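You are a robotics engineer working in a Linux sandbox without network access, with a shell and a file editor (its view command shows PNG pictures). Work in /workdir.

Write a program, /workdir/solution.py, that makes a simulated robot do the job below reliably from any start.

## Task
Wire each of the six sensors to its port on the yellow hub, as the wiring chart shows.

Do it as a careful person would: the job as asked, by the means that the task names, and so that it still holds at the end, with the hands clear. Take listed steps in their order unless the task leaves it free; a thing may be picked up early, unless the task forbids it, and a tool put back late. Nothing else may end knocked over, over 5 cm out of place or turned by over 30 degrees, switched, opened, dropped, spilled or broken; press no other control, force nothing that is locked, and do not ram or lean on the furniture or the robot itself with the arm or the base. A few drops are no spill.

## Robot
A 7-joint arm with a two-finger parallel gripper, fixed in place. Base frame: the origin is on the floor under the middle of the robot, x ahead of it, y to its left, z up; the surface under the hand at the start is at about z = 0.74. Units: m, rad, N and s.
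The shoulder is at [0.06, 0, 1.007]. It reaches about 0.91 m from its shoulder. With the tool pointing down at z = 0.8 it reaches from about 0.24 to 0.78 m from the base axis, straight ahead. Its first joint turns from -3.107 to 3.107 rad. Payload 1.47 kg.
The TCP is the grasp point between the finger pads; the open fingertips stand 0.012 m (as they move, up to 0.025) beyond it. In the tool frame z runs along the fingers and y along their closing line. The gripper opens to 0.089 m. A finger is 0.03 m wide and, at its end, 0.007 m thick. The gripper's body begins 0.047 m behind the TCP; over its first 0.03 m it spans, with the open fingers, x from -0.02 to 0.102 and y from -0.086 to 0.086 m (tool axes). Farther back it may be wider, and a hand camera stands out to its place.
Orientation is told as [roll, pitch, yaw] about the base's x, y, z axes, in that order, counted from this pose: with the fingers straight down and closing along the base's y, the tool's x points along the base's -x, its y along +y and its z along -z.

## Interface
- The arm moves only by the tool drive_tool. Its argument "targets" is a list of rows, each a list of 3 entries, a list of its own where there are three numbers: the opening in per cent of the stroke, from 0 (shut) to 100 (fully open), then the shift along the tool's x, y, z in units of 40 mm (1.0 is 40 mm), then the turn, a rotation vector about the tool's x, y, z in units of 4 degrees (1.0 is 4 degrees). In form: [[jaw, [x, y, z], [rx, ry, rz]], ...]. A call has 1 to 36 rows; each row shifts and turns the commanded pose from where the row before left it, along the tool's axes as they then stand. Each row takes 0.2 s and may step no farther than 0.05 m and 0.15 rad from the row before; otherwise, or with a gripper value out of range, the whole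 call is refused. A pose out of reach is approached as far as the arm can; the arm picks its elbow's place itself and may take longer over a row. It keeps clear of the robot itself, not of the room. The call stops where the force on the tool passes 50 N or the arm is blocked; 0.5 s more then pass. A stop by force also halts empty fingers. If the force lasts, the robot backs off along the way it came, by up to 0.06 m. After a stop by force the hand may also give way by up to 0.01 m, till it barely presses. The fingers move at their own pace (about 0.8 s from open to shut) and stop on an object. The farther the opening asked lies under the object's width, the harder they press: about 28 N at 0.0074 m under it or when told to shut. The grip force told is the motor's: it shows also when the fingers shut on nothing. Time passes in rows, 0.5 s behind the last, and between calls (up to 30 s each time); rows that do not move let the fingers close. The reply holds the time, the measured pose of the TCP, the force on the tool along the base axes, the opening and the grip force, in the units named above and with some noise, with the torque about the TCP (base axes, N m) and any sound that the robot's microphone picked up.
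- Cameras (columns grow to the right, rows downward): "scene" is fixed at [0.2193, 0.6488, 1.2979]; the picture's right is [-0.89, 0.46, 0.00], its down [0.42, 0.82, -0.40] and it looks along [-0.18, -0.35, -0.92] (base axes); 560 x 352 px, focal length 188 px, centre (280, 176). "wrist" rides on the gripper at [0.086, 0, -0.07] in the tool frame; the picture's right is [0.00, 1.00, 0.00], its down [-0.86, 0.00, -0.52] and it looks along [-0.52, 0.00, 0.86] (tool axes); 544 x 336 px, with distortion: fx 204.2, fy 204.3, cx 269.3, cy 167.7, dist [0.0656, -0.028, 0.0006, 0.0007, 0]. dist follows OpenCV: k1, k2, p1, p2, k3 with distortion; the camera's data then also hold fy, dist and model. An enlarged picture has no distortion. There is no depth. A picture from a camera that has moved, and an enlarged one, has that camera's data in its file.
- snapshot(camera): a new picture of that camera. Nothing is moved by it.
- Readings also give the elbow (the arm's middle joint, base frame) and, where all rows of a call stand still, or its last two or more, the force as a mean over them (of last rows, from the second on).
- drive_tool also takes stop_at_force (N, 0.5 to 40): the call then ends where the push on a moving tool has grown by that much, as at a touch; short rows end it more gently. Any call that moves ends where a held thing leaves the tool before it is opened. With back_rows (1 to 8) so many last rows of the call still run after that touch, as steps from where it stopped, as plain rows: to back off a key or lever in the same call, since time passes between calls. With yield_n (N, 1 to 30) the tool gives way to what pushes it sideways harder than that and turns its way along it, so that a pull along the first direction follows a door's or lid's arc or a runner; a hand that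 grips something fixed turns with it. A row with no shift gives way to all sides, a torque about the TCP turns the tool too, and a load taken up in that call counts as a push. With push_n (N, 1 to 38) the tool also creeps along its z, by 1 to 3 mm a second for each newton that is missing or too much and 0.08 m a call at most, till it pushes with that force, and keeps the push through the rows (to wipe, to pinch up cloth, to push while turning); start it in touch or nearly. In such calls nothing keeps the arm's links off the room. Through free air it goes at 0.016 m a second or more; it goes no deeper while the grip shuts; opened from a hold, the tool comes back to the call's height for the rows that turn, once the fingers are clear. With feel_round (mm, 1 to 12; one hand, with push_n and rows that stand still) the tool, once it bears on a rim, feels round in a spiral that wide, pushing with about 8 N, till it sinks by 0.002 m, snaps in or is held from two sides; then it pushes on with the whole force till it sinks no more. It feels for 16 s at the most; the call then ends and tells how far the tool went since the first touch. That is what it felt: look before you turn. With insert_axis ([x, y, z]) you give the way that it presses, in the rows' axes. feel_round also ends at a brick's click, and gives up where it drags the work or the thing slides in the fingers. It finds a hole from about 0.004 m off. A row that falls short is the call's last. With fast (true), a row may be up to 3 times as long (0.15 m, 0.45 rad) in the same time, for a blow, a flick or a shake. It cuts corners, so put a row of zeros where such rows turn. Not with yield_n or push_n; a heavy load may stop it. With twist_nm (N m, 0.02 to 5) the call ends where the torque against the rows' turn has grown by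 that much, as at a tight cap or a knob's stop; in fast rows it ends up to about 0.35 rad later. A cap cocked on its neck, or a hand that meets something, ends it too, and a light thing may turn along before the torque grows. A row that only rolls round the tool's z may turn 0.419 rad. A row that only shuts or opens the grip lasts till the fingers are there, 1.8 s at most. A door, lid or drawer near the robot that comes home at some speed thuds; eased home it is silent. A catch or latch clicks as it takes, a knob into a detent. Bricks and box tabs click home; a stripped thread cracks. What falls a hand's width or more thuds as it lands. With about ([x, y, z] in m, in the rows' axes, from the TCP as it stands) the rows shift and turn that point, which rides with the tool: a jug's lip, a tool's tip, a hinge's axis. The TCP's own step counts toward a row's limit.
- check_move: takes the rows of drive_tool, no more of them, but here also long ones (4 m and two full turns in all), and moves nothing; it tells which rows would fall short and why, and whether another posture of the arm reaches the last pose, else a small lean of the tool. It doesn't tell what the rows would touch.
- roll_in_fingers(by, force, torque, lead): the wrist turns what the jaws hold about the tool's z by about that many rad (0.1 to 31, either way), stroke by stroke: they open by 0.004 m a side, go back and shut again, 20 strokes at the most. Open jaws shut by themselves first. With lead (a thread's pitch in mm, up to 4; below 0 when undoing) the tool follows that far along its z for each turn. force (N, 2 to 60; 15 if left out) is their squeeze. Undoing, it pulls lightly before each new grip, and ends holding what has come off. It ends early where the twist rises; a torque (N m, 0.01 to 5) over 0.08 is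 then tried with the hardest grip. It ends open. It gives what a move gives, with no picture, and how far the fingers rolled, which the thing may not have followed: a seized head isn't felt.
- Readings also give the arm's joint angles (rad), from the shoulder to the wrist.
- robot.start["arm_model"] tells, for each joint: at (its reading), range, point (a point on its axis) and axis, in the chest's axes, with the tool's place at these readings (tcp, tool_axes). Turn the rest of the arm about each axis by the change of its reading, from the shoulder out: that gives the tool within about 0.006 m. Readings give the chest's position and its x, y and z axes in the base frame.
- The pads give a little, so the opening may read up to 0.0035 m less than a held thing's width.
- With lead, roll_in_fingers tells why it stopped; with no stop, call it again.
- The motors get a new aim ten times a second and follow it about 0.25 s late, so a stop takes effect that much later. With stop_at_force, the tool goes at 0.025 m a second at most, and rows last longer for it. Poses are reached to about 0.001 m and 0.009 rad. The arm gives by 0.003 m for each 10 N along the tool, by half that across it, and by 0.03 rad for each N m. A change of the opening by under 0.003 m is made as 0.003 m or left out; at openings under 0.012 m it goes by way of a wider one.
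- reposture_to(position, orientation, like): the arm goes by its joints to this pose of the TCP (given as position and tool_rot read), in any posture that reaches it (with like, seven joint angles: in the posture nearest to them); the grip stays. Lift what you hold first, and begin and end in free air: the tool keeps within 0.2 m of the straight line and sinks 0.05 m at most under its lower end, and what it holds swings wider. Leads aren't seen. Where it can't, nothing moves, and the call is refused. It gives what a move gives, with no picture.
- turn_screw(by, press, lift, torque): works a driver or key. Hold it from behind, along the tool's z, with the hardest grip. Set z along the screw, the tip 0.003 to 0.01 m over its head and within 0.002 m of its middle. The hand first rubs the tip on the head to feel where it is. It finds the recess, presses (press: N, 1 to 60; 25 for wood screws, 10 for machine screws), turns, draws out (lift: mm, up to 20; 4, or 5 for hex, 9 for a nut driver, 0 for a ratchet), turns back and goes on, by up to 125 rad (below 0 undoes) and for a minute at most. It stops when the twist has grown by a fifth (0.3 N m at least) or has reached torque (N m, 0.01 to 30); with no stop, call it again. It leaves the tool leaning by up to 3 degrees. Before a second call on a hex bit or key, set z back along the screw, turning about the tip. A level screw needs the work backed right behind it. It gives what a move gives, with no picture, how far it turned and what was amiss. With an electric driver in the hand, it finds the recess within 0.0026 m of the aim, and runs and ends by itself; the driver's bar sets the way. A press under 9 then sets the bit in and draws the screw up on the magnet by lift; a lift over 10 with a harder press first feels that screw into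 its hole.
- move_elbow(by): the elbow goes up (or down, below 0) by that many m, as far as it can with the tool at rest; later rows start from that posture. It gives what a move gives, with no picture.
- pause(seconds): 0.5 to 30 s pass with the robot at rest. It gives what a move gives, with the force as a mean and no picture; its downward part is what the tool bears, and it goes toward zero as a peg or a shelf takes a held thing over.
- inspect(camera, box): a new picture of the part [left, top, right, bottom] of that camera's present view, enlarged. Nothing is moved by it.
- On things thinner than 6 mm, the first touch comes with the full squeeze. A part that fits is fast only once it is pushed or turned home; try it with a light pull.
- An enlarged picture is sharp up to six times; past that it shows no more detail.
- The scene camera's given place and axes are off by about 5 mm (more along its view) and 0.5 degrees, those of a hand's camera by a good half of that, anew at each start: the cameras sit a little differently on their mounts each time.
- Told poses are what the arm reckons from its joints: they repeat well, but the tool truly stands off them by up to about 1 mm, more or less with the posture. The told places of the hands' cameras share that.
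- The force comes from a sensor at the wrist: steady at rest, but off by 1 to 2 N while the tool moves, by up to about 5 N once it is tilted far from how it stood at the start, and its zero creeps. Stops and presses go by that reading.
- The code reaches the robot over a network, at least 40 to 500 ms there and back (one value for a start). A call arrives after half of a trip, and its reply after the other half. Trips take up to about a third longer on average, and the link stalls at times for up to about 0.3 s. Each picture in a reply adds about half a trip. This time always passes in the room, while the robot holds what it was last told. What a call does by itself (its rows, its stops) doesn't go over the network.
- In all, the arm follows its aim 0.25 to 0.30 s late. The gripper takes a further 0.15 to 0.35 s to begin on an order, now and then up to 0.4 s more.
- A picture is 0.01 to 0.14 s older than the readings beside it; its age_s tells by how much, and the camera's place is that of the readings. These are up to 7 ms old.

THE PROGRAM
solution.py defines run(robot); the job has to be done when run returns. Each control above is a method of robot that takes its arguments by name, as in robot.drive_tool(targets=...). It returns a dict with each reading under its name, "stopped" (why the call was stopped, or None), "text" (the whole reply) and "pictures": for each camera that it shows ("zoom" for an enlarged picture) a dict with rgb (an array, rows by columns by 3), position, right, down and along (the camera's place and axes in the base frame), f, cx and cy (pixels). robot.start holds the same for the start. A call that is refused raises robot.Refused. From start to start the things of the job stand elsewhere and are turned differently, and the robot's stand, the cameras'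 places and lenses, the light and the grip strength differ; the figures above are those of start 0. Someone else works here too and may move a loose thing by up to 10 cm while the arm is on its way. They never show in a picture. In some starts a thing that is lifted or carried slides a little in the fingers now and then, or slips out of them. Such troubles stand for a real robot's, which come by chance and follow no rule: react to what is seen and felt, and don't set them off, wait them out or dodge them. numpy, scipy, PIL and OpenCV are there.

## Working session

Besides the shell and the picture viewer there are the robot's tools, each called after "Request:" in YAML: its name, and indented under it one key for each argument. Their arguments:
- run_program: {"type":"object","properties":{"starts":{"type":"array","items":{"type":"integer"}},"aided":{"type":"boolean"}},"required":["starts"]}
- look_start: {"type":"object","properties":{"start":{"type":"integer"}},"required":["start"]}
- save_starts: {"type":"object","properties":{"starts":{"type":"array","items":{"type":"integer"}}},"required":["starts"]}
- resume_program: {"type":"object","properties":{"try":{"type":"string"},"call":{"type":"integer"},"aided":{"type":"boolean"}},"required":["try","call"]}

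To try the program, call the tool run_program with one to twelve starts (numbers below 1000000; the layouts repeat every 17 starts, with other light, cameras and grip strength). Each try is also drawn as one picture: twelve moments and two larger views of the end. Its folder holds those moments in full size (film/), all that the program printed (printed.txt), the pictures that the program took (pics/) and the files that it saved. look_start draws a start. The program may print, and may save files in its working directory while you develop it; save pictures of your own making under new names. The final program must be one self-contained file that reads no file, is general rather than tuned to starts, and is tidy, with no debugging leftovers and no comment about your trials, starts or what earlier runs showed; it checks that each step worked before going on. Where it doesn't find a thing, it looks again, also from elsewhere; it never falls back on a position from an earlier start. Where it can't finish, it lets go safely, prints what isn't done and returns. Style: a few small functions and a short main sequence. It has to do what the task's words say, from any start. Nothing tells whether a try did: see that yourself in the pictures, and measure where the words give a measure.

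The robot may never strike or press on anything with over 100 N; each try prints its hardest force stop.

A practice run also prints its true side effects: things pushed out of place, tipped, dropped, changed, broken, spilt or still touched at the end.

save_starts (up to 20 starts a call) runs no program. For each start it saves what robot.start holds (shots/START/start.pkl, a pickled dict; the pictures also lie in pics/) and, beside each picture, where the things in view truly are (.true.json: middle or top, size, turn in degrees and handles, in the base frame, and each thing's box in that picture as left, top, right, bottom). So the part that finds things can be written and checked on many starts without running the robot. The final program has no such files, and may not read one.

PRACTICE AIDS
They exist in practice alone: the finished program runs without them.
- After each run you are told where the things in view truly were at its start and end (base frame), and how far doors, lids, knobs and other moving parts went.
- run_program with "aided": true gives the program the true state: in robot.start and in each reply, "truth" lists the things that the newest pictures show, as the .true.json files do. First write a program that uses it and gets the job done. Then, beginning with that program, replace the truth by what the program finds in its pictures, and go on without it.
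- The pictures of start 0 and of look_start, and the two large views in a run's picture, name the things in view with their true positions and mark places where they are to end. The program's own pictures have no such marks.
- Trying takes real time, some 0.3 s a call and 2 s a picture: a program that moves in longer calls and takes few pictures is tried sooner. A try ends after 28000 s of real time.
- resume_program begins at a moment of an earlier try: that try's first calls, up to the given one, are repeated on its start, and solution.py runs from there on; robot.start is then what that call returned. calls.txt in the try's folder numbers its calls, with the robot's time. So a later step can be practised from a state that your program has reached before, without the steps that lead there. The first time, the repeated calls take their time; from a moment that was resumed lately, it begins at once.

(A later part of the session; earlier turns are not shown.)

View /workdir/v/m.png

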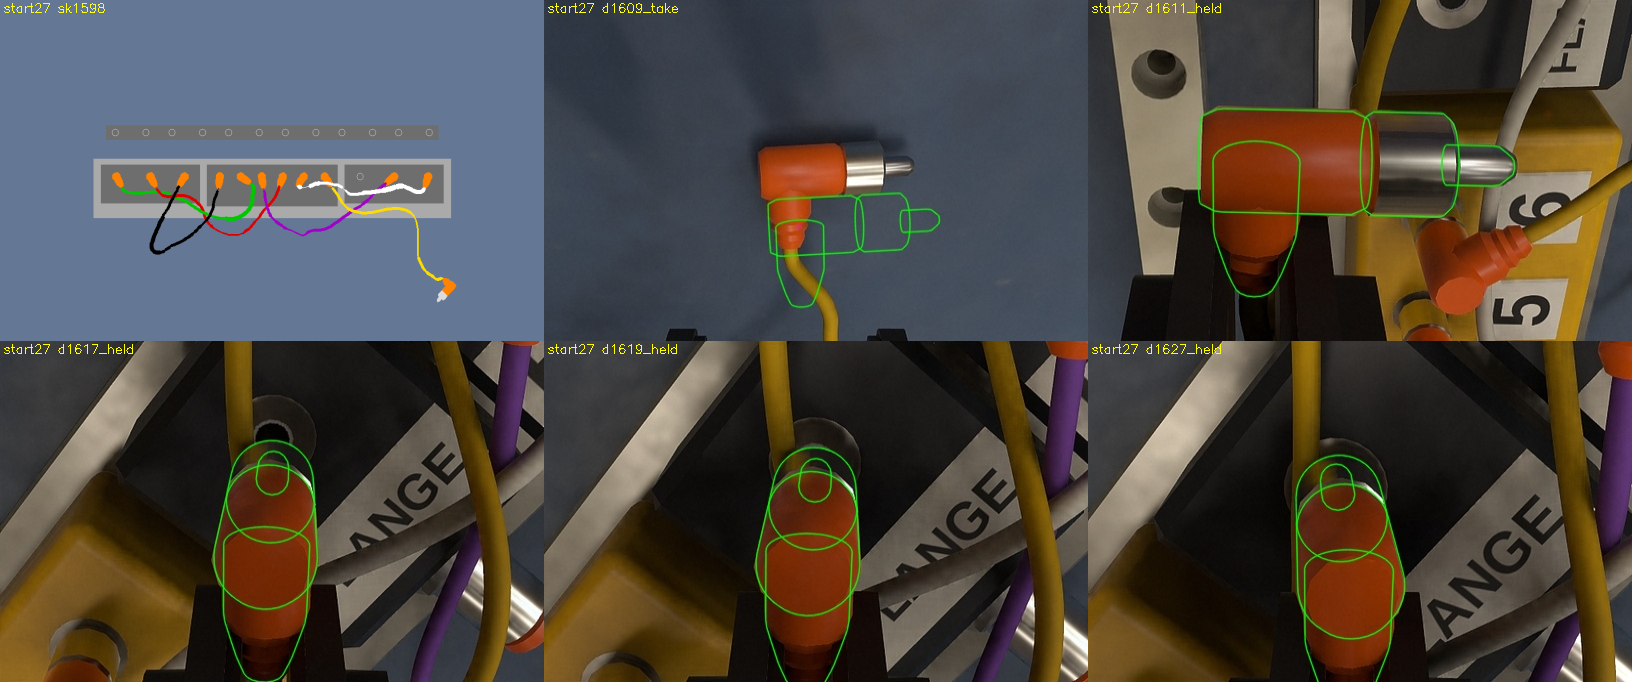

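```bash
cd /workdir; wc -l src/*.py dev/main.py dev/util.py; cat dev/cfg.py; cat dev/build.sh; cat src/a_core.py src/b_model.py src/c_arm.py
```

```text
   107 src/a_core.py
    74 src/b_model.py
   173 src/c_arm.py
   196 src/d_view.py
   258 src/e_plug.py
    97 src/f_edge.py
   177 src/g_cord.py
   359 src/h_plan.py
    68 src/i_chart.py
    87 src/j_bench.py
   214 src/k_act.py
   278 src/l_job.py
    33 src/m_run.py
    99 dev/main.py
    70 dev/util.py
  2290 total
STEPS=48;PICS=1;RESUME=[]
#!/bin/bash
cd /workdir; cat src/[a-y]_*.py "$@" > solution.py; python3 -m py_compile solution.py && wc -l solution.py
"""Wire the six sensors to the hub's ports, as the wiring chart shows."""
import itertools

import cv2
import numpy as np
from scipy.optimize import linear_sum_assignment
from scipy.spatial.distance import cdist
from scipy.spatial.transform import Rotation

MM = 1e-3
EX, EY, EZ = np.eye(3)
DOWN = np.diag([-1.0, 1.0, -1.0])


# ---------------------------------------------------------------- geometry

def unit(v):
    v = np.asarray(v, float)
    return v / np.maximum(np.linalg.norm(v, axis=-1, keepdims=True), 1e-12)


def norm(v):
    return np.linalg.norm(v, axis=-1)


def turn(vector):
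    return cv2.Rodrigues(np.asarray(vector, float))[0]


def turn_vector(matrix):
    return Rotation.from_matrix(matrix).as_rotvec()


def wrap(angle):
    return (angle + np.pi) % (2 * np.pi) - np.pi


def bearing(v):
    return np.arctan2(v[..., 1], v[..., 0])


def angle_between(a, b):
    return np.arccos(np.clip(np.sum(unit(a) * unit(b), -1), -1, 1))


def axes_from(z, x):
    """Right-handed axes (columns) with the given z, and x as near to the given one as can be."""
    z = unit(z)
    x = unit(x - z * (z @ x))
    return np.array([x, np.cross(z, x), z]).T


def grid(*ranges):
    return np.stack(np.meshgrid(*ranges, indexing="ij"), -1).reshape(-1, len(ranges))


class Pose:
    """A place p and axes R (columns); calling it maps local points to the outer frame."""

    def __init__(self, p, R):
        self.p, self.R = np.array(p, float), np.array(R, float)

    def __call__(self, points):
        return np.asarray(points) @ self.R.T + self.p

    def __matmul__(self, other):
        return Pose(self(other.p), self.R @ other.R)

    def local(self, points):
        return (np.asarray(points) - self.p) @ self.R

    def inverse(self):
        return Pose(-self.p @ self.R, self.R.T)

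    def moved(self, shift):
        return Pose(self.p + shift, self.R)

    def turned(self, vector, about):
        Q = turn(vector)
        return Pose(about + Q @ (self.p - about), Q @ self.R)

    def nudged(self, six):
        return Pose(self.p + six[:3], turn(six[3:]) @ self.R)


ORIGIN = Pose(np.zeros(3), np.eye(3))


def box_distance(points, boxes):
    """Signed distance of points to the nearest of some boxes [low corner, high corner]."""
    best = np.full(points.shape[:-1], np.inf)
    for low, high in boxes:
        out = np.maximum(low - points, points - high)
        best = np.minimum(best, norm(np.maximum(out, 0)) + np.minimum(out.max(-1), 0))
    return best


def boxes_hide(eye, points, boxes):
    """Whether a box lies on the line from the eye to each point."""
    step = points - eye
    step = 1 / np.where(np.abs(step) < 1e-9, 1e-9, step)
    hidden = np.zeros(points.shape[:-1], bool)
    for low, high in boxes:
        a, b = (low - eye) * step, (high - eye) * step
        enter, leave = np.minimum(a, b).max(-1), np.maximum(a, b).min(-1)
        hidden |= (enter < leave) & (enter < 1) & (leave > 0)
    return hidden


# ---------------------------------------------------------------- shapes of the things
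# Board frame: on the table under the hub's middle and under the row of sockets;
# x points from the sockets to the parking strip, z up.

TABLE_Z = 0.74
TOP = 46 * MM
STRIP_TOP = 20.5 * MM
PORTS = np.array([[0, y, 46] for y in (92.5, 55.5, 18.5, -18.5, -55.5, -92.5)]) * MM
SENSORS = np.array([[0, y, 46] for y in (275, 215, 155, -155, -215, -275)]) * MM
SOCKETS = np.vstack([PORTS, SENSORS])
HOLES = np.array([[75, side * y, 20.5] for side in (-1, 1) for y in (23, 77, 123, 177, 223, 277)]) * MM
RING_RADIUS, BORE_RADIUS, HOLE_RADIUS = 8.65 * MM, 3.1 * MM, 7.65 * MM
HOLE_DEPTH = 17 * MM
BLOCKS = np.array([[[-50, -115, -9], [20, 115, 46]],
                   [[-45, 128, -9], [20, 302, 46]],
                   [[-45, -302, -9], [20, -128, 46]],
                   [[-70, -315, -9], [30, 315, 5]],
                   [[63, -293, -9], [87, 293, 20.5]]]) * MM
FITTINGS = np.array([[[-80, 128, -9], [-45, 302, 44]],
                     [[-82, -302, -9], [-45, -128, 40]],
                     [[-30, -334, -9], [-10, 334, 6]],
                     [[65, -312, -9], [85, 312, 6]]]) * MM
TABLE = np.array([[[-2, -2, -1], [2, 2, 0]]], float)
SOLIDS = np.vstack([BLOCKS, FITTINGS, TABLE])
# Room taken by the chart's stand, a second stand and a box.
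FURNITURE = np.array([[[275, -240, 0], [500, 240, 500]],
                      [[220, 370, 0], [500, 800, 400]],
                      [[-110, 505, 0], [60, 800, 100]]]) * MM

# Plug frame: where the axes of the body and the boot meet; z away from the pin, x along the boot.
# Each part is (axis, outline as [place along the axis, radius]).
BODY = (2, np.array([[-15, 6.0], [-13, 6.9], [5.3, 6.9], [7.5, 5.9]]) * MM)
BOOT = (0, np.array([[0, 5.95], [11, 5.95], [14.5, 4.95], [17.5, 4.05], [20, 3.0]]) * MM)
COLLAR = (2, np.array([[-26.3, 6.0], [-25.3, 6.9], [-15.7, 6.9], [-15, 6.3]]) * MM)
PIN = (2, np.array([[-35, 1.2], [-33, 2.7], [-26, 2.7]]) * MM)
PARTS = (BODY, BOOT, COLLAR, PIN)
PIN_TIP = np.array([0, 0, -35]) * MM
CAP = np.array([0, 0, 7.5]) * MM
BOOT_END = np.array([20, 0, 0]) * MM
BOOT_WIDTH, BODY_WIDTH = 8 * MM, 13.8 * MM
HOME = -9 * MM
CORD_RADIUS = 2 * MM
CORD_LENGTH = 0.325

# Tool frame.
TIP_Z = 25.3 * MM
PAD_HALF = 15.5 * MM
FULL_OPENING = 0.089
WRIST_CAMERA = np.array([0.086, 0, -0.07])


def finger_boxes(opening):
    """Plates, backings and knuckles of both fingers, in the tool frame."""
    drop = 13.0 * max(0.0, (opening - 0.025) / 0.064) ** 1.9
    half = opening / MM / 2
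    right = np.array([[[-15.5, half, -15], [15.5, half + 7, 25.3]],
                      [[-8.5, half + 7, -15], [8.5, half + 14, 17]],
                      [[-14, half + 2, -48], [14, half + 17, -15]],
                      [[-8, half + 17, -48], [8, half + 33, -27]]]) - [0, 0, drop]
    left = right[:, ::-1] * [0, -1, 0] + right * [1, 0, 1]
    return np.vstack([right, left]) * MM


def hand_boxes(opening):
    """The whole hand with its camera, in the tool frame."""
    link = 57 + opening / MM / 3
    fixed = np.array([[[-8, -link, -65], [8, link, -37]],
                      [[-25, -51, -80], [25, 51, -47]],
                      [[-38, -52, -210], [38, 52, -80]],
                      [[-60, -19, -122], [-30, 19, -78]],
                      [[30, -22, -135], [112, 22, -60]]]) * MM
    return np.vstack([finger_boxes(opening), fixed])


# ---------------------------------------------------------------- the arm

class Setback(Exception):
    """A step did not work; the scene has to be looked at anew."""


class Kinematics:
    """Joint model of the arm, used to keep to poses that it reaches with its elbow up."""

    FREE = [0, 1, 3, 4, 5, 6]

    def __init__(self, start):
        model, chest = start["arm_model"], np.array(start["chest position"])
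        self.at = np.array(model["at"])
        self.points = np.array(model["point"]) + chest
        self.axes = unit(model["axis"])
        self.tool = Pose(model["tcp"] + chest, Rotation.from_matrix(np.array(model["tool_axes"]).T).as_matrix())

    def forward(self, joints):
        R, t, points, axes = np.eye(3), np.zeros(3), [], []
        for point, axis, angle in zip(self.points, self.axes, joints - self.at):
            points.append(R @ point + t)
            axes.append(R @ axis)
            Q = turn(axis * angle)
            t, R = t + R @ (point - Q @ point), R @ Q
        return Pose(t, R) @ self.tool, np.array(points), np.array(axes)

    def solve(self, goal, joints):
        joints = np.array(joints, float)
        for _ in range(30):
            pose, points, axes = self.forward(joints)
            error = np.r_[goal.p - pose.p, 0.3 * cv2.Rodrigues(goal.R @ pose.R.T)[0].ravel()]
            if norm(error) < 3e-4:
                return joints
            J = np.vstack([np.cross(axes, pose.p - points).T, 0.3 * axes.T])[:, self.FREE]
            step = J.T @ np.linalg.solve(J @ J.T + 1e-4 * np.eye(6), error)
            joints[self.FREE] += step * min(1, 0.5 / np.abs(step).max())
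        return None

    def posture(self, goal):
        """Elbow-up joint angles for a pose, or None where there are no comfortable ones."""
        wrist = goal.p - 0.25 * goal.R[:, 2] - self.points[0]
        heading = bearing(wrist)
        if norm(wrist) > 0.8:
            return None
        roll = wrap(heading - split_tilt(goal.R)[1] + np.pi)
        joints = self.solve(goal, [heading, 0.4, 0, 1.6, 0, 1.2, roll])
        if joints is None:
            return None
        joints[6] = wrap(joints[6])
        return joints if self.comfortable(joints) else None

    @staticmethod
    def comfortable(joints):
        return 0.6 < joints[3] < 3.0 and abs(joints[4]) < 2.2 and 0.15 < joints[5] < 2.7


def split_tilt(R):
    """A tool orientation as a level turn vector (its lean) and a heading about the vertical."""
    lean = unit(np.cross(-EZ, R[:, 2])) * angle_between(-EZ, R[:, 2])
    upright = turn(-lean) @ R @ DOWN
    return lean, np.arctan2(upright[1, 0], upright[0, 0])


def join_tilt(lean, heading):
    return turn(lean) @ turn(EZ * heading) @ DOWN


def upright(place, height, R):
    """The hand with its fingers straight down at a height over a place, heading as some axes do."""
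    return Pose([place[0], place[1], height], join_tilt(np.zeros(3), split_tilt(R)[1]))


class Arm:
    """Moves the tool along poses given in a working frame."""

    def __init__(self, robot):
        self.robot, self.frame = robot, ORIGIN
        self.model = Kinematics(robot.start)
        self.note(robot.start)
        self.jaw = min(self.opening, FULL_OPENING)

    def note(self, reply):
        self.reply = reply
        self.told = Pose(reply["position"], Rotation.from_euler("xyz", reply["tool_rot"]).as_matrix() @ DOWN)
        self.joints = np.array(reply["joint angles"])
        self.opening = reply["opening"]
        self.force = np.array(reply["ft_force"])
        return reply

    @property
    def pose(self):
        return self.frame.inverse() @ self.told

    def posture(self, pose):
        return self.model.posture(self.frame @ pose)

    def reaches(self, *poses):
        return all(self.posture(pose) is not None for pose in poses)

    def within_reach(self, pose):
        """The pose, or the nearest one at its height that the arm reaches, with the fingers leaning outward if need be."""
        outward = self.outward(pose.p)
        nearby = (Pose(pose.p + shift * outward, turn(np.cross(outward, EZ) * lean) @ pose.R)
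                  for shift, lean in grid(sorted(np.arange(-15, 10) * 0.02, key=abs), [0, 0.15, 0.3, 0.45]))
        return next((near for near in nearby if self.reaches(near)), pose)

    def outward(self, places):
        """The level direction from the shoulder to some places."""
        return unit((places - self.frame.local(self.model.points[0])) * [1, 1, 0])

    def free_turn(self, angle, place):
        """As much of a turn about the vertical as the last joint allows on the way to a place."""
        roll = self.joints[6] + wrap(bearing(self.outward(place)) - bearing(self.outward(self.pose.p)))
        return np.clip(angle, roll - 2.8, roll + 2.8)

    def rows(self, poses, step):
        rows, last, jaw = [], self.pose, 100 * self.jaw / FULL_OPENING
        for pose in poses:
            spin, shift = turn_vector(last.R.T @ pose.R), pose.p - last.p
            count = int(max(1, np.ceil(norm(shift) / step), np.ceil(norm(spin) / 0.145)))
            for k in range(count):
                R = last.R @ turn(spin * k / count)
                rows.append([jaw, (shift @ R / count / 0.04).tolist(), (spin / count / np.radians(4)).tolist()])
            last = pose
        return rows

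    def drive(self, rows, **options):
        """Run rows; True if they all ran."""
        for k in range(0, len(rows), 36):
            if self.note(self.robot.drive_tool(targets=rows[k:k + 36], **options))["stopped"]:
                return False
        return True

    def move(self, *poses, step=0.045, **options):
        return self.drive(self.rows(poses, step), **options)

    def shift(self, vector, **options):
        return self.move(self.pose.moved(vector), **options)

    def grip(self, opening):
        self.jaw = float(np.clip(opening, 0, FULL_OPENING))
        self.move(self.pose)

    def route(self, *goals):
        """Poses from here through the goals that turn the way round that the last joint allows."""
        poses, start, roll = [], self.pose, self.joints[6]
        for goal in goals:
            (lean0, heading0), (lean1, heading1) = split_tilt(start.R), split_tilt(goal.R)
            sweep, end = wrap(heading1 - heading0), self.posture(goal)
            if end is not None and (abs(sweep) > 0.1 or norm((goal.p - start.p)[:2]) > 0.08):
                sweep += 2 * np.pi * np.round((roll - end[6] - sweep) / (2 * np.pi))
            count = int(max(1, np.ceil(np.hypot(sweep, norm(lean1 - lean0)) / 0.135), np.ceil(norm(goal.p - start.p) / 0.045)))
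            poses += [Pose(start.p + (goal.p - start.p) * s, join_tilt(lean0 + (lean1 - lean0) * s, heading0 + sweep * s))
                      for s in np.arange(1, count + 1) / count]
            start, roll = goal, roll - sweep + (0 if end is None else wrap(end[6] - roll + sweep))
        return poses

    def travel(self, goal, height, **options):
        """Go to a pose by way of the given height."""
        goals = [pose.moved(EZ * (height - pose.p[2])) for pose in (self.pose, goal) if pose.p[2] < height - MM]
        return self.move(*self.route(*goals, goal), **options)

    def withdraw(self):
        """Take the hand up and toward the robot."""
        here = self.pose
        self.travel(self.within_reach(here.moved(0.15 * EZ - 0.05 * self.outward(here.p))), here.p[2] + 0.05)

    def raise_elbow(self):
        if abs(self.joints[2]) > 0.45:
            self.note(self.robot.move_elbow(by=0.2))
```

```bash
cd /workdir; cat src/k_act.py
```

```text
# ---------------------------------------------------------------- taking hold

def close_looks(bench, hover, target):
    """Two views of a target, the second from the pose above the grasp."""
    arm, views = bench.arm, []
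    asides = [hover.moved(side * 0.05 * hover.R[:, 1] + 0.02 * EZ) for side in (1, -1)]
    asides = [pose for pose in asides if arm.reaches(pose)]
    for pose in sorted(asides, key=lambda pose: -pose.p[0])[:1] + [hover]:
        if not arm.travel(pose, 0 if views else CLEAR):
            raise Setback("the hand was stopped on its way")
        views.append(bench.eyes.look_at(target, 3))
    return views


def cord_shift(bench, views, lead, index):
    """How far a piece of cord lies from where it was traced."""
    piece = lead.cord[max(0, index - 3):index + 4]
    frame = axes_from(piece[-1] - piece[0], EZ)
    steps = np.linspace(-1, 1, 31) * np.interp(piece[:, 2].mean(), [0.03, 0.12], [6 * MM, 18 * MM])
    shifts = grid(steps, steps, [0]) @ frame.T
    field = CordField(views, stack([solid_depth(view, ()) for view in views]), bench.white, lead.colour, piece[:, 2].mean())
    merit = field((shifts[:, None] + piece).reshape(-1, 3)).reshape(len(shifts), -1).mean(1)
    if merit.max() < 0.1:
        raise Setback("the cord is not where it was")
    good = merit > merit.max() - 0.1
    return shifts[good][norm(shifts[good]).argmin()]


def colour_fits(bench, views, plug):
    """How well each colour suits the cord at a plug's boot."""
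    solid = stack([solid_depth(view, [plug]) for view in views])
    return [boot_fit(CordField(views, solid, bench.white, colour, plug.p[2]), plug) for colour in range(len(COLOURS))]


def go_down(arm, hand, to_table):
    """Go along the fingers to a pose, and on from there till they touch if it is one on the table."""
    idle = arm.force[2]
    if not arm.move(hand.moved(-0.05 * hand.R[:, 2]), hand, stop_at_force=6) and hand.local(arm.pose.p)[2] < -5 * MM:
        raise Setback("the fingers met something")
    for _ in range(5):
        if arm.force[2] - idle > 2.5 or arm.pose.p[2] < hand.p[2] + (-3.5 if to_table else 0.7) * MM:
            break
        arm.shift(hand.R[:, 2] * MM)


def take(bench, scene, lead, grasp):
    """Look closely, go down and close on a cord, or on a plug and draw that free; gives its pose in the hand."""
    arm, hand = bench.arm, grasp.hand
    arm.jaw = grasp.opening
    target = lead.cord[grasp.index] if grasp.plug is None else grasp.plug([0, 0, -0.008])
    views = close_looks(bench, hand.moved(-0.06 * hand.R[:, 2]), target)
    if grasp.plug is None:
        shift = cord_shift(bench, views, lead, grasp.index)
        thing, hand = Pose(target + shift, hand.R), hand.moved(shift)
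    else:
        thing = refine_plug(grasp.plug, views, [p for p in scene.plugs if p is not grasp.plug])[0]
        if orange_share(thing, views) < 0.55 or norm(thing.p - grasp.plug.p) > 6 * MM:
            raise Setback("the plug is not where it was")
        fits = colour_fits(bench, views, thing)
        if max(fits) > max(1.0, fits[lead.colour] + 0.6):
            raise Setback("the plug is on another lead")
        yaw = turn_vector(thing.R @ grasp.plug.R.T) @ hand.R[:, 2]
        hand = hand.turned(hand.R[:, 2] * yaw, grasp.plug.p).moved(thing.p - grasp.plug.p)
    go_down(arm, hand.moved(EZ * max(0, 0.4 * MM - lowest_point(hand, grasp.opening))), lowest_point(grasp.hand, grasp.opening) < 4 * MM)
    arm.grip(0)
    bench.rest = arm.pose
    if abs(arm.opening - grasp.width) > 2.5 * MM:
        raise Setback("the fingers did not close on the thing")
    held = arm.pose.inverse() @ thing
    if grasp.plug is not None:
        arm.shift(0.02 * EZ, step=4 * MM, stop_at_force=25)
    return held


def let_go(bench):
    arm, bench.rest = bench.arm, None
    arm.grip(arm.opening + 10 * MM)
    arm.shift(-0.06 * arm.pose.R[:, 2])


# ---------------------------------------------------------------- carrying

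def carry(arm, *goals, insist=False):
    """Move what is held through some poses, stopping if its cord pulls; to insist is to try for the last pose once more."""
    width = arm.opening
    done = arm.move(*arm.route(*goals), stop_at_force=7) or (insist and arm.move(*arm.route(goals[-1]), stop_at_force=7))
    if arm.opening < 0.6 * width:
        raise Setback("the thing slipped out")
    if not done:
        raise Setback("the cord caught")


def tethered(poses, anchor, tether):
    """Poses drawn in to where a cord from an anchor, if there is one, lets the hand go."""
    if anchor is None:
        return poses
    return [pose.moved(unit(anchor - pose.p) * max(0, norm(anchor - pose.p) - tether)) for pose in poses]


def lift_free(arm, end, tail, R, anchor=None, tether=0.0):
    """Lift what is held till the tail of its cord, which ends at a place, hangs free."""
    here = arm.pose
    poses = [upright(here.p, min(0.15, tail + 0.05), here.R), upright([min(end[0], 0.1), end[1]], tail + 0.11, R)]
    carry(arm, here.moved(-0.03 * here.R[:, 2]), *map(arm.within_reach, tethered(poses, anchor, tether)), insist=anchor is None)


def land(arm, spot, tail, goal, anchor=None, tether=0.0):
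    """Set the end of the hanging tail down at a spot, and pay the cord out on the way to a goal."""
    middle = upright(spot + 0.6 * (goal.p - spot), max(0.6 * tail, goal.p[2]), goal.R)
    poses = tethered([upright(spot, tail + 0.11, goal.R), upright(spot, 0.78 * tail, goal.R), middle, goal], anchor, tether)
    carry(arm, *map(arm.within_reach, poses))


def lay(bench, end, tail, start, goal):
    """Lift a loose lead free, lay its tail from a start, and let go at a goal."""
    arm = bench.arm
    lift_free(arm, end, tail, goal.R)
    bench.rest = arm.within_reach(goal)
    land(arm, start, tail, bench.rest.moved(0.012 * EZ))
    arm.move(bench.rest, stop_at_force=3)
    let_go(bench)


def put_down(bench):
    """After a setback: set down what is held at its place of rest, and take the hand clear."""
    arm, rest = bench.arm, bench.rest
    if rest is not None and arm.opening > 1.5 * MM:
        if norm(arm.pose.p - rest.p) > 5 * MM:
            height = min(0.14, max(arm.pose.p[2], rest.p[2] + 0.04) + 0.5 * norm((arm.pose.p - rest.p)[:2]))
            arm.travel(rest.moved(EZ * 0.045), height, stop_at_force=10)
            arm.shift(-0.043 * EZ, stop_at_force=3)
        let_go(bench)
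    elif arm.pose.p[2] < CLEAR - 0.05:
        arm.grip(max(arm.jaw, 12 * MM))
        arm.shift(-0.05 * arm.pose.R[:, 2])
    bench.rest = None


# ---------------------------------------------------------------- putting a plug in

def roll_upright(arm, held, wall):
    """Roll the held plug in the fingers till its pin points down; gives its new pose in the hand."""
    hands, plugs = roll_path(held, wall)
    away = wall.R[:, 0]
    carry(arm, hands[0].moved(6 * MM * away + 0.04 * EZ), hands[0].moved(6 * MM * away))
    turned = arm.move(*hands, stop_at_force=14)
    held = arm.pose.inverse() @ plugs[-1]
    arm.shift(5 * MM * away + 0.01 * EZ)
    if not turned or arm.opening < BOOT_WIDTH - 1.5 * MM:
        raise Setback("the plug did not turn")
    return held


def measure_held(bench, held):
    """The pose of the held plug in the hand, from a close view."""
    hand = bench.arm.pose
    plug, found = fit_held(hand @ held, bench.eyes.look_at((hand @ held)([0, 0, -0.015]), 4))
    if found < 0.42 or bench.arm.opening < BOOT_WIDTH - 1.5 * MM:
        raise Setback("the plug is not well in the hand")
    return hand.inverse() @ plug


def line_up(bench, held, socket, heading):
    """Bring the held plug's pin just over a socket; gives the plug's pose in the hand."""
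    for gap in (15 * MM, 4 * MM, 4 * MM, 4 * MM):
        if angle_between(held.R[:, 2], -EZ) > 0.65:
            raise Setback("the plug has turned in the fingers")
        carry(bench.arm, plug_over(socket, heading, gap) @ held.inverse())
        before, held = held, measure_held(bench, held)
        if norm(before(PIN_TIP) - held(PIN_TIP)) < MM and gap < 5 * MM:
            break
    return held


def press(arm, ready, most):
    """Press straight down from a pose, harder and harder, and ease off again; gives whether it clicked and how far it went."""
    arm.move(ready)
    idle, depths, clicked = arm.force[2], [0.0], False
    while not clicked and arm.force[2] - idle < most and len(depths) < 12 and depths[-1] < 0.015:
        arm.move(ready.moved(-EZ * (depths[-1] + 5 * MM)), step=2.5 * MM)
        depths.append(ready.p[2] - arm.pose.p[2])
        clicked = "snap" in arm.reply["text"]
        if arm.force[2] - idle > 10 and depths[-1] < min(6 * MM, depths[-2] + 0.8 * MM):
            break
    arm.shift(EZ * max(0, arm.force[2] - idle) * 0.5 * MM)
    return clicked, depths[-1]


def push_home(arm, socket):
    """Press with the shut fingers on the cap of a plug that stands in a socket; True if it is then home."""
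    ready = Pose(plug_over(socket, 0, HOME)(CAP) + (TIP_Z + 12 * MM) * EZ, turn(EZ * np.pi) @ DOWN)
    arm.travel(ready.moved(0.06 * EZ), CLEAR)
    arm.grip(0)
    if arm.opening > 1.5 * MM or not arm.move(ready, stop_at_force=6):
        raise Setback("the fingers met something")
    clicked, depth = press(arm, ready, 28)
    arm.move(ready.moved(0.06 * EZ))
    return clicked or abs(depth - 12 * MM) < 1.8 * MM


def push_in(bench, held, socket, heading):
    """Push the held plug into a socket and let go; True if it is home."""
    arm = bench.arm
    for _ in range(3):
        held = line_up(bench, held, socket, heading)
        ready = plug_over(socket, heading, 3 * MM) @ held.inverse()
        clicked, depth = press(arm, ready, 21)
        if clicked or (depth > 6 * MM and stands_in(arm.pose @ measure_held(bench, held), socket)):
            let_go(bench)
            return clicked or push_home(arm, socket)
        carry(arm, ready.moved(0.01 * EZ))
    raise Setback("the plug did not find the socket")
```

```bash
cd /workdir; cat src/l_job.py src/m_run.py
```

```text
# ---------------------------------------------------------------- the steps of the job

TAIL = CORD_LENGTH + 0.035
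MOST_STEPS = 120


def seat(bench, lead, socket, home):
    if not home:
        raise Setback("the plug did not click in")
    bench.seated[socket], bench.colours[socket] = plug_over(socket, 0, HOME), lead.colour


def plug_in(bench, scene, lead, grasp, socket, partner):
    """Take a plug and put it into a socket; gives the places where its lead should then lie."""
    if stands_in(grasp.plug, socket):
        return seat(bench, lead, socket, push_home(bench.arm, socket))
    arm, balls = bench.arm, scene.without(lead, bench.seated.get(partner)).obstacles(SOCKETS[socket], 1)
    anchor = cord_root(bench.seated[partner]) if partner in bench.seated else None
    held = take(bench, scene, lead, grasp)
    wall = best_wall(arm, balls, held, socket, anchor)
    first = plug_over(socket, 0, 0) @ held.inverse() if wall is None else roll_path(held, wall)[0][0]
    here, over, places = arm.pose, upright(first.p, 0.15, first.R), [SOCKETS[socket], SOCKETS[partner]]
    if anchor is None:
        spot = landing_spot(balls, [first.p, plug_over(socket, 0, HOME).p], partner)
        lift_free(arm, lead.cord[-1 if grasp.plug is lead.plugs[0] else 0], TAIL, over.R)
        bench.rest = arm.within_reach(upright(best_lane(arm, balls, 0, spot)[1], 0.03, over.R))
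        land(arm, spot, TAIL, over)
        places.append(spot)
    else:
        poses = [here.moved(-0.03 * here.R[:, 2]), upright(here.p, 0.15, here.R), over]
        carry(arm, *tethered(poses, anchor, max(TETHER - 0.015, norm(here.p - anchor) - 0.02)))
    if wall is not None:
        held = roll_upright(arm, measure_held(bench, held), wall)
    heading = best_heading(arm, balls, held, socket, partner)
    above = plug_over(socket, heading, 0.055) @ held.inverse()
    carry(arm, *tethered([arm.pose.moved(EZ * max(0, above.p[2] - arm.pose.p[2])), above], anchor, TETHER))
    seat(bench, lead, socket, push_in(bench, held, socket, heading))
    return np.array(places)


def lay_plug(bench, scene, lead, grasp):
    """Take a loose lead by a plug and lay it flat on the free table."""
    far_end = lead.cord[-1 if grasp.plug is lead.plugs[0] else 0]
    start, finish = best_lane(bench.arm, scene.without(lead).obstacles(np.zeros(3), 1), TAIL, far_end)
    lay(bench, far_end, TAIL, start, laid_flat(take(bench, scene, lead, grasp), finish, start - finish))


def straighten(bench, scene, lead, grasp, socket, partner):
    """Pull a half wired lead straight by its loose plug, and lay that flat; gives the places where it should then lie."""
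    arm, anchor = bench.arm, bench.seated[partner].p
    finish = drawn_end(scene.without(lead).obstacles(anchor, 1), anchor, lead.cord[-1], SOCKETS[socket])
    way = unit((finish - anchor) * [1, 1, 0])
    held = take(bench, scene, lead, grasp)
    goal = laid_flat(held, finish, turn(EZ * arm.free_turn(unwinding(lead, -way), finish)) @ grasp.plug.R[:, 0])
    here, height = arm.pose, max(arm.pose.p[2] + 0.02, 0.06 if lead.cord[-1, 0] < -0.07 else 0.15)
    poses = [here.moved(-0.02 * here.R[:, 2]), upright(here.p, height, here.R), upright(here.p, height, goal.R)]
    carry(arm, *tethered(poses, anchor, max(0.24, norm(here.p - anchor) - 0.02)))
    bench.rest = goal.moved(-0.1 * way)
    carry(arm, upright(bench.rest.p, height, goal.R), bench.rest.moved(0.012 * EZ))
    arm.move(goal.moved(6 * MM * EZ + 0.025 * way), step=3 * MM, stop_at_force=4)
    PROBE(arm, anchor)
    arm.move(goal.moved(way * ((arm.pose.p - goal.p) @ way - 0.012)), stop_at_force=4)
    let_go(bench)
    return np.array([anchor, SOCKETS[socket], finish])


def lay_out(bench, scene, lead, grasp):
    """Pinch a loose lead's cord and lay it flat on the free table."""
    lengths = np.array([grasp.index, len(lead.cord) - 1 - grasp.index]) * CORD_STEP
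    end, tail = lengths.argmax(), lengths.max() + 0.035
    start, finish = best_lane(bench.arm, scene.without(lead).obstacles(np.zeros(3), 1), tail, lead.cord[-end])
    trailing = np.sign((lead.cord[grasp.index + 4 * end - 2] - lead.cord[grasp.index]) @ grasp.hand.R[:, 0])
    take(bench, scene, lead, grasp)
    lay(bench, lead.cord[-end], tail, start, Pose(finish + 0.045 * EZ, axes_from(-EZ, trailing * (start - finish))))


def bring_over(bench, scene, lead, grasp, socket, partner):
    """Pinch the cord of a half wired lead and lay its loose end on the free table; gives the places where it should then lie."""
    arm, anchor = bench.arm, bench.seated[partner].p
    tether, tail = grasp.index * CORD_STEP - 0.015, (len(lead.cord) - grasp.index) * CORD_STEP + 0.03
    finish = drawn_end(scene.without(lead).obstacles(anchor, 1), anchor, lead.cord[-1] * [0, 1, 0], SOCKETS[socket])
    trailing = np.sign((lead.cord[grasp.index + 2] - lead.cord[grasp.index]) @ grasp.hand.R[:, 0])
    spot = np.array([-0.21, anchor[1] + 0.6 * (finish[1] - anchor[1]), 0.047])
    goal = tethered([Pose(spot, axes_from(-EZ, trailing * (spot - anchor)))], anchor, tether)[0]
    take(bench, scene, lead, grasp)
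    lift_free(arm, lead.cord[-1], tail, goal.R, anchor, tether)
    bench.rest = goal
    land(arm, finish, tail, goal, anchor, tether)
    let_go(bench)
    return np.array([anchor, SOCKETS[socket], goal.p, finish])


def pull_aside(bench, scene, lead, grasp):
    """Draw a wired lead's cord off the sockets, to the robot's side."""
    arm = bench.arm
    take(bench, scene, lead, grasp)
    here = arm.pose
    arm.move(*arm.route(upright(here.p, max(here.p[2], 0.125), here.R), upright([-0.09, here.p[1]], 0.11, here.R)), stop_at_force=4)
    let_go(bench)


# ---------------------------------------------------------------- choosing the next step

class Step:
    """An action that begins with a grasp on a lead, and what it costs."""

    def __init__(self, action, lead, grasp, *sockets):
        self.action, self.lead, self.grasp, self.sockets = action, lead, grasp, sockets
        self.cost = grasp.cost


def cheapest(steps):
    return min(steps, key=lambda step: step.cost, default=Step(None, None, NO_GRASP))


def lead_balls(lead):
    return Scene([], lead.plugs, [lead]).obstacles(np.zeros(3), 1)


def cover(scene, lead):
    """How many other leads lie on a lead."""
    own, count = lead_balls(lead), 0
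    for other in scene.leads:
        balls = lead_balls(other)
        i, j = np.nonzero(cdist(own[:, :2], balls[:, :2]) < own[:, 3:4] + balls[:, 3] + MM)
        count += other is not lead and (balls[j, 2] > own[i, 2]).any()
    return count


def on_socket(balls, socket):
    return ((norm(balls[:, :2] - SOCKETS[socket, :2]) < balls[:, 3] + 7.5 * MM) & (balls[:, 2] < TOP + 0.05)).any()


def in_the_way(balls, pair):
    """How much some balls lie on a pair of sockets, or where the lead between them is to run."""
    low, high = np.sort(SOCKETS[list(pair), 1])
    between = (balls[:, 0] < 0.01) & (balls[:, 1] > low - 0.03) & (balls[:, 1] < high + 0.03)
    return 0.3 * between.sum() + 10 * any(on_socket(balls, socket) for socket in pair)


def mistrust(bench, lead, places, action):
    """A cost for each of some places on a lead, by how often an action has begun there, and on that lead at all."""
    tried = np.reshape([place for name, colour, place in bench.tried if (name, colour) == (action.__name__, lead.colour)], (-1, 3))
    return (cdist(np.reshape(places, (-1, 3)), tried) < 0.025).sum(1) + 0.25 * len(tried)


def is_loose(bench, lead):
    return not any(plug in bench.seated.values() for plug in lead.plugs)


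def by_plug(bench, scene, lead, plug, action, *sockets):
    """The step that does an action with the grasp on a plug that suits it."""
    site = Site(scene, lead, plug, None if action is plug_in else unwinding(lead) if action is straighten else 0.0)
    step = Step(action, lead, plug_grasp(bench.arm, site, plug), *sockets)
    under_fittings = box_distance(plug_balls(plug)[:, :3], FITTINGS[:2]).min() < 6 * MM
    near_boot = lead.clarity[norm(lead.cord - plug(BOOT_END)) < 0.03].mean()
    step.cost += mistrust(bench, lead, plug.p, action)[0] + 1.5 * under_fittings
    step.cost += 3 * max(0, 0.4 - near_boot) + 1.5 * max(0, site.hook - 1.5) * (action is plug_in)
    return step


def laying_out(bench, scene, lead):
    """The best step that takes a loose lead to the free table, by a plug or by its cord."""
    steps = [by_plug(bench, scene, lead, plug, lay_plug) for plug in lead.plugs]
    for step in steps:
        step.cost += 2
    if cheapest(steps).cost > 2.8:
        from_end = np.minimum(np.arange(len(lead.cord)), np.arange(len(lead.cord))[::-1])
        wish = 2.8 + 0.03 * np.abs(from_end - 12) + mistrust(bench, lead, lead.cord, lay_out)
        steps.append(Step(lay_out, lead, cord_grasp(bench.arm, scene, lead, wish)))
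    return cheapest(steps)


def bringing_over(bench, scene, lead, socket, partner):
    index = np.arange(len(lead.cord))
    wish = np.where(index < 20, np.inf, 2.5 + 0.002 * (index - 52) ** 2) + mistrust(bench, lead, lead.cord, bring_over)
    return Step(bring_over, lead, cord_grasp(bench.arm, scene, lead, wish), socket, partner)


def clearing(bench, scene, step):
    """The step itself, or one that frees its socket if another lead lies on it."""
    for lead in scene.leads if step.action is plug_in else ():
        if lead is not step.lead and on_socket(lead_balls(lead), step.sockets[0]):
            if is_loose(bench, lead):
                return laying_out(bench, scene, lead)
            wish = 30 * norm(lead.cord - SOCKETS[step.sockets[0]]) + mistrust(bench, lead, lead.cord, pull_aside)
            return Step(pull_aside, lead, cord_grasp(bench.arm, scene, lead, wish))
    return step


def finish_lead(bench, scene, socket, partner):
    """The best step for the loose end of the lead that is in the partner socket."""
    lead = next((lead for lead in scene.leads if bench.seated[partner] in lead.plugs), None)
    if lead is None:
        return cheapest([])
    lead.begin_at(bench.seated[partner])
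    steps = []
    if len(lead.plugs) == 2:
        steps = [by_plug(bench, scene, lead, lead.plugs[1], action, socket, partner) for action in (plug_in, straighten)]
        steps[1].cost += 1.5
    if cheapest(steps).cost > 2.5:
        steps.append(bringing_over(bench, scene, lead, socket, partner))
        steps[-1].cost += 2 * (len(steps) > 1 and lead.cord[-1, 0] < -0.1)
    return cheapest(steps)


def begin_lead(bench, scene, pairs):
    """The best step for the loose lead that is best taken next."""
    loose, options = [lead for lead in scene.leads if pairs and is_loose(bench, lead)], []
    for lead in loose:
        others = np.vstack([lead_balls(other) for other in loose if other is not lead] + [np.zeros((0, 5))])
        costs = [in_the_way(others, pair) + 4 * (norm(np.subtract(*SOCKETS[list(pair)])) < 0.15) + 5 * abs(SOCKETS[pair[0], 1])
                 for pair in pairs]
        on_board = min(3.0, 0.2 * (lead.cord[:, 0] < 0.015).sum())
        doubt = 3 * (len(lead.plugs) < 2) + 4 * max(0, 0.5 - lead.clarity.mean())
        options.append((min(costs) + 2 * cover(scene, lead) + doubt - on_board, lead, pairs[np.argmin(costs)]))
    best = cheapest([])
    for cost, lead, (sensor, port) in sorted(options, key=lambda option: option[0]):
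        if cost < best.cost - 0.5:
            step = cheapest([by_plug(bench, scene, lead, plug, plug_in, port, sensor) for plug in lead.plugs])
            if step.cost > 2:
                step = cheapest([step, laying_out(bench, scene, lead)])
            step.cost += cost
            best = cheapest([best, step])
    return best


def choose_step(bench, scene):
    halves = [(a, b) for pair in bench.wiring for a, b in (pair, pair[::-1]) if b in bench.seated and a not in bench.seated]
    step = cheapest([finish_lead(bench, scene, *half) for half in halves])
    if step.cost == np.inf and (not halves or len(scene.views) == 2 * len(STANDPOINTS)):
        step = begin_lead(bench, scene, [pair for pair in bench.wiring if not set(pair) & set(bench.seated)])
    freeing = clearing(bench, scene, step)
    return freeing if freeing.cost < 6 else step


def next_step(bench, scene):
    """Do what brings the job on; gives the places to look at afterwards, or None for the whole bench."""
    step = choose_step(bench, scene)
    if step.cost == np.inf:
        raise Setback("nothing is seen that can be taken")
    grasp = step.grasp
    bench.tried.append((step.action.__name__, step.lead.colour, step.lead.cord[grasp.index] if grasp.plug is None else grasp.plug.p))
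    places = step.action(bench, scene, step.lead, grasp, *step.sockets)
    if step.action is plug_in:
        bench.tried.pop()
    return places if sum(socket in bench.seated for socket in step.sockets) == 1 else None


def check_home(bench, sockets):
    """Press on the plugs in some sockets, striking each off the list, and forget those that are not home."""
    while sockets:
        socket = sockets.pop()
        if not push_home(bench.arm, socket):
            del bench.seated[socket]


def wire_up(bench, views):
    """Step by step, till touch and a last look show all plugs home."""
    unchecked = []
    for _ in range(MOST_STEPS):
        scene = bench.scene_in(views)
        if len(bench.seated) == len(SOCKETS) and not unchecked:
            return
        try:
            if len(bench.seated) < len(SOCKETS):
                unchecked = sorted(range(len(SOCKETS)), key=lambda socket: SOCKETS[socket, 1])
                interest = next_step(bench, scene)
            else:
                interest = check_home(bench, unchecked)
        except Setback as setback:
            print("Looking again:", setback)
            put_down(bench)
            interest = None
        views = bench.look_round(interest)
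    raise Setback("the leads have been tried often enough")


# ---------------------------------------------------------------- the job

def get_ready(bench):
    """Find the board and read the chart, looking again from elsewhere if need be; gives the views of the board."""
    for aside in (0.0, 0.05, -0.05):
        try:
            views = bench.settle_in(aside)
            bench.learn_wiring(views)
            return views
        except Setback as setback:
            print("Looking again:", setback)
            bench.arm.withdraw()
    raise Setback("the board or the chart could not be made out")


def report(bench):
    for sensor, port in bench.wiring:
        if not {sensor, port} <= set(bench.seated):
            print(f"Not done: sensor {sensor - len(PORTS) + 1} from the left is not wired to port {port + 1}.")


def run(robot):
    bench = Bench(robot)
    try:
        wire_up(bench, get_ready(bench))
        print("All six sensors are wired.")
    except (Setback, robot.Refused) as trouble:
        print("The job is not done:", trouble)
        put_down(bench)
        report(bench)
    bench.arm.withdraw()
```

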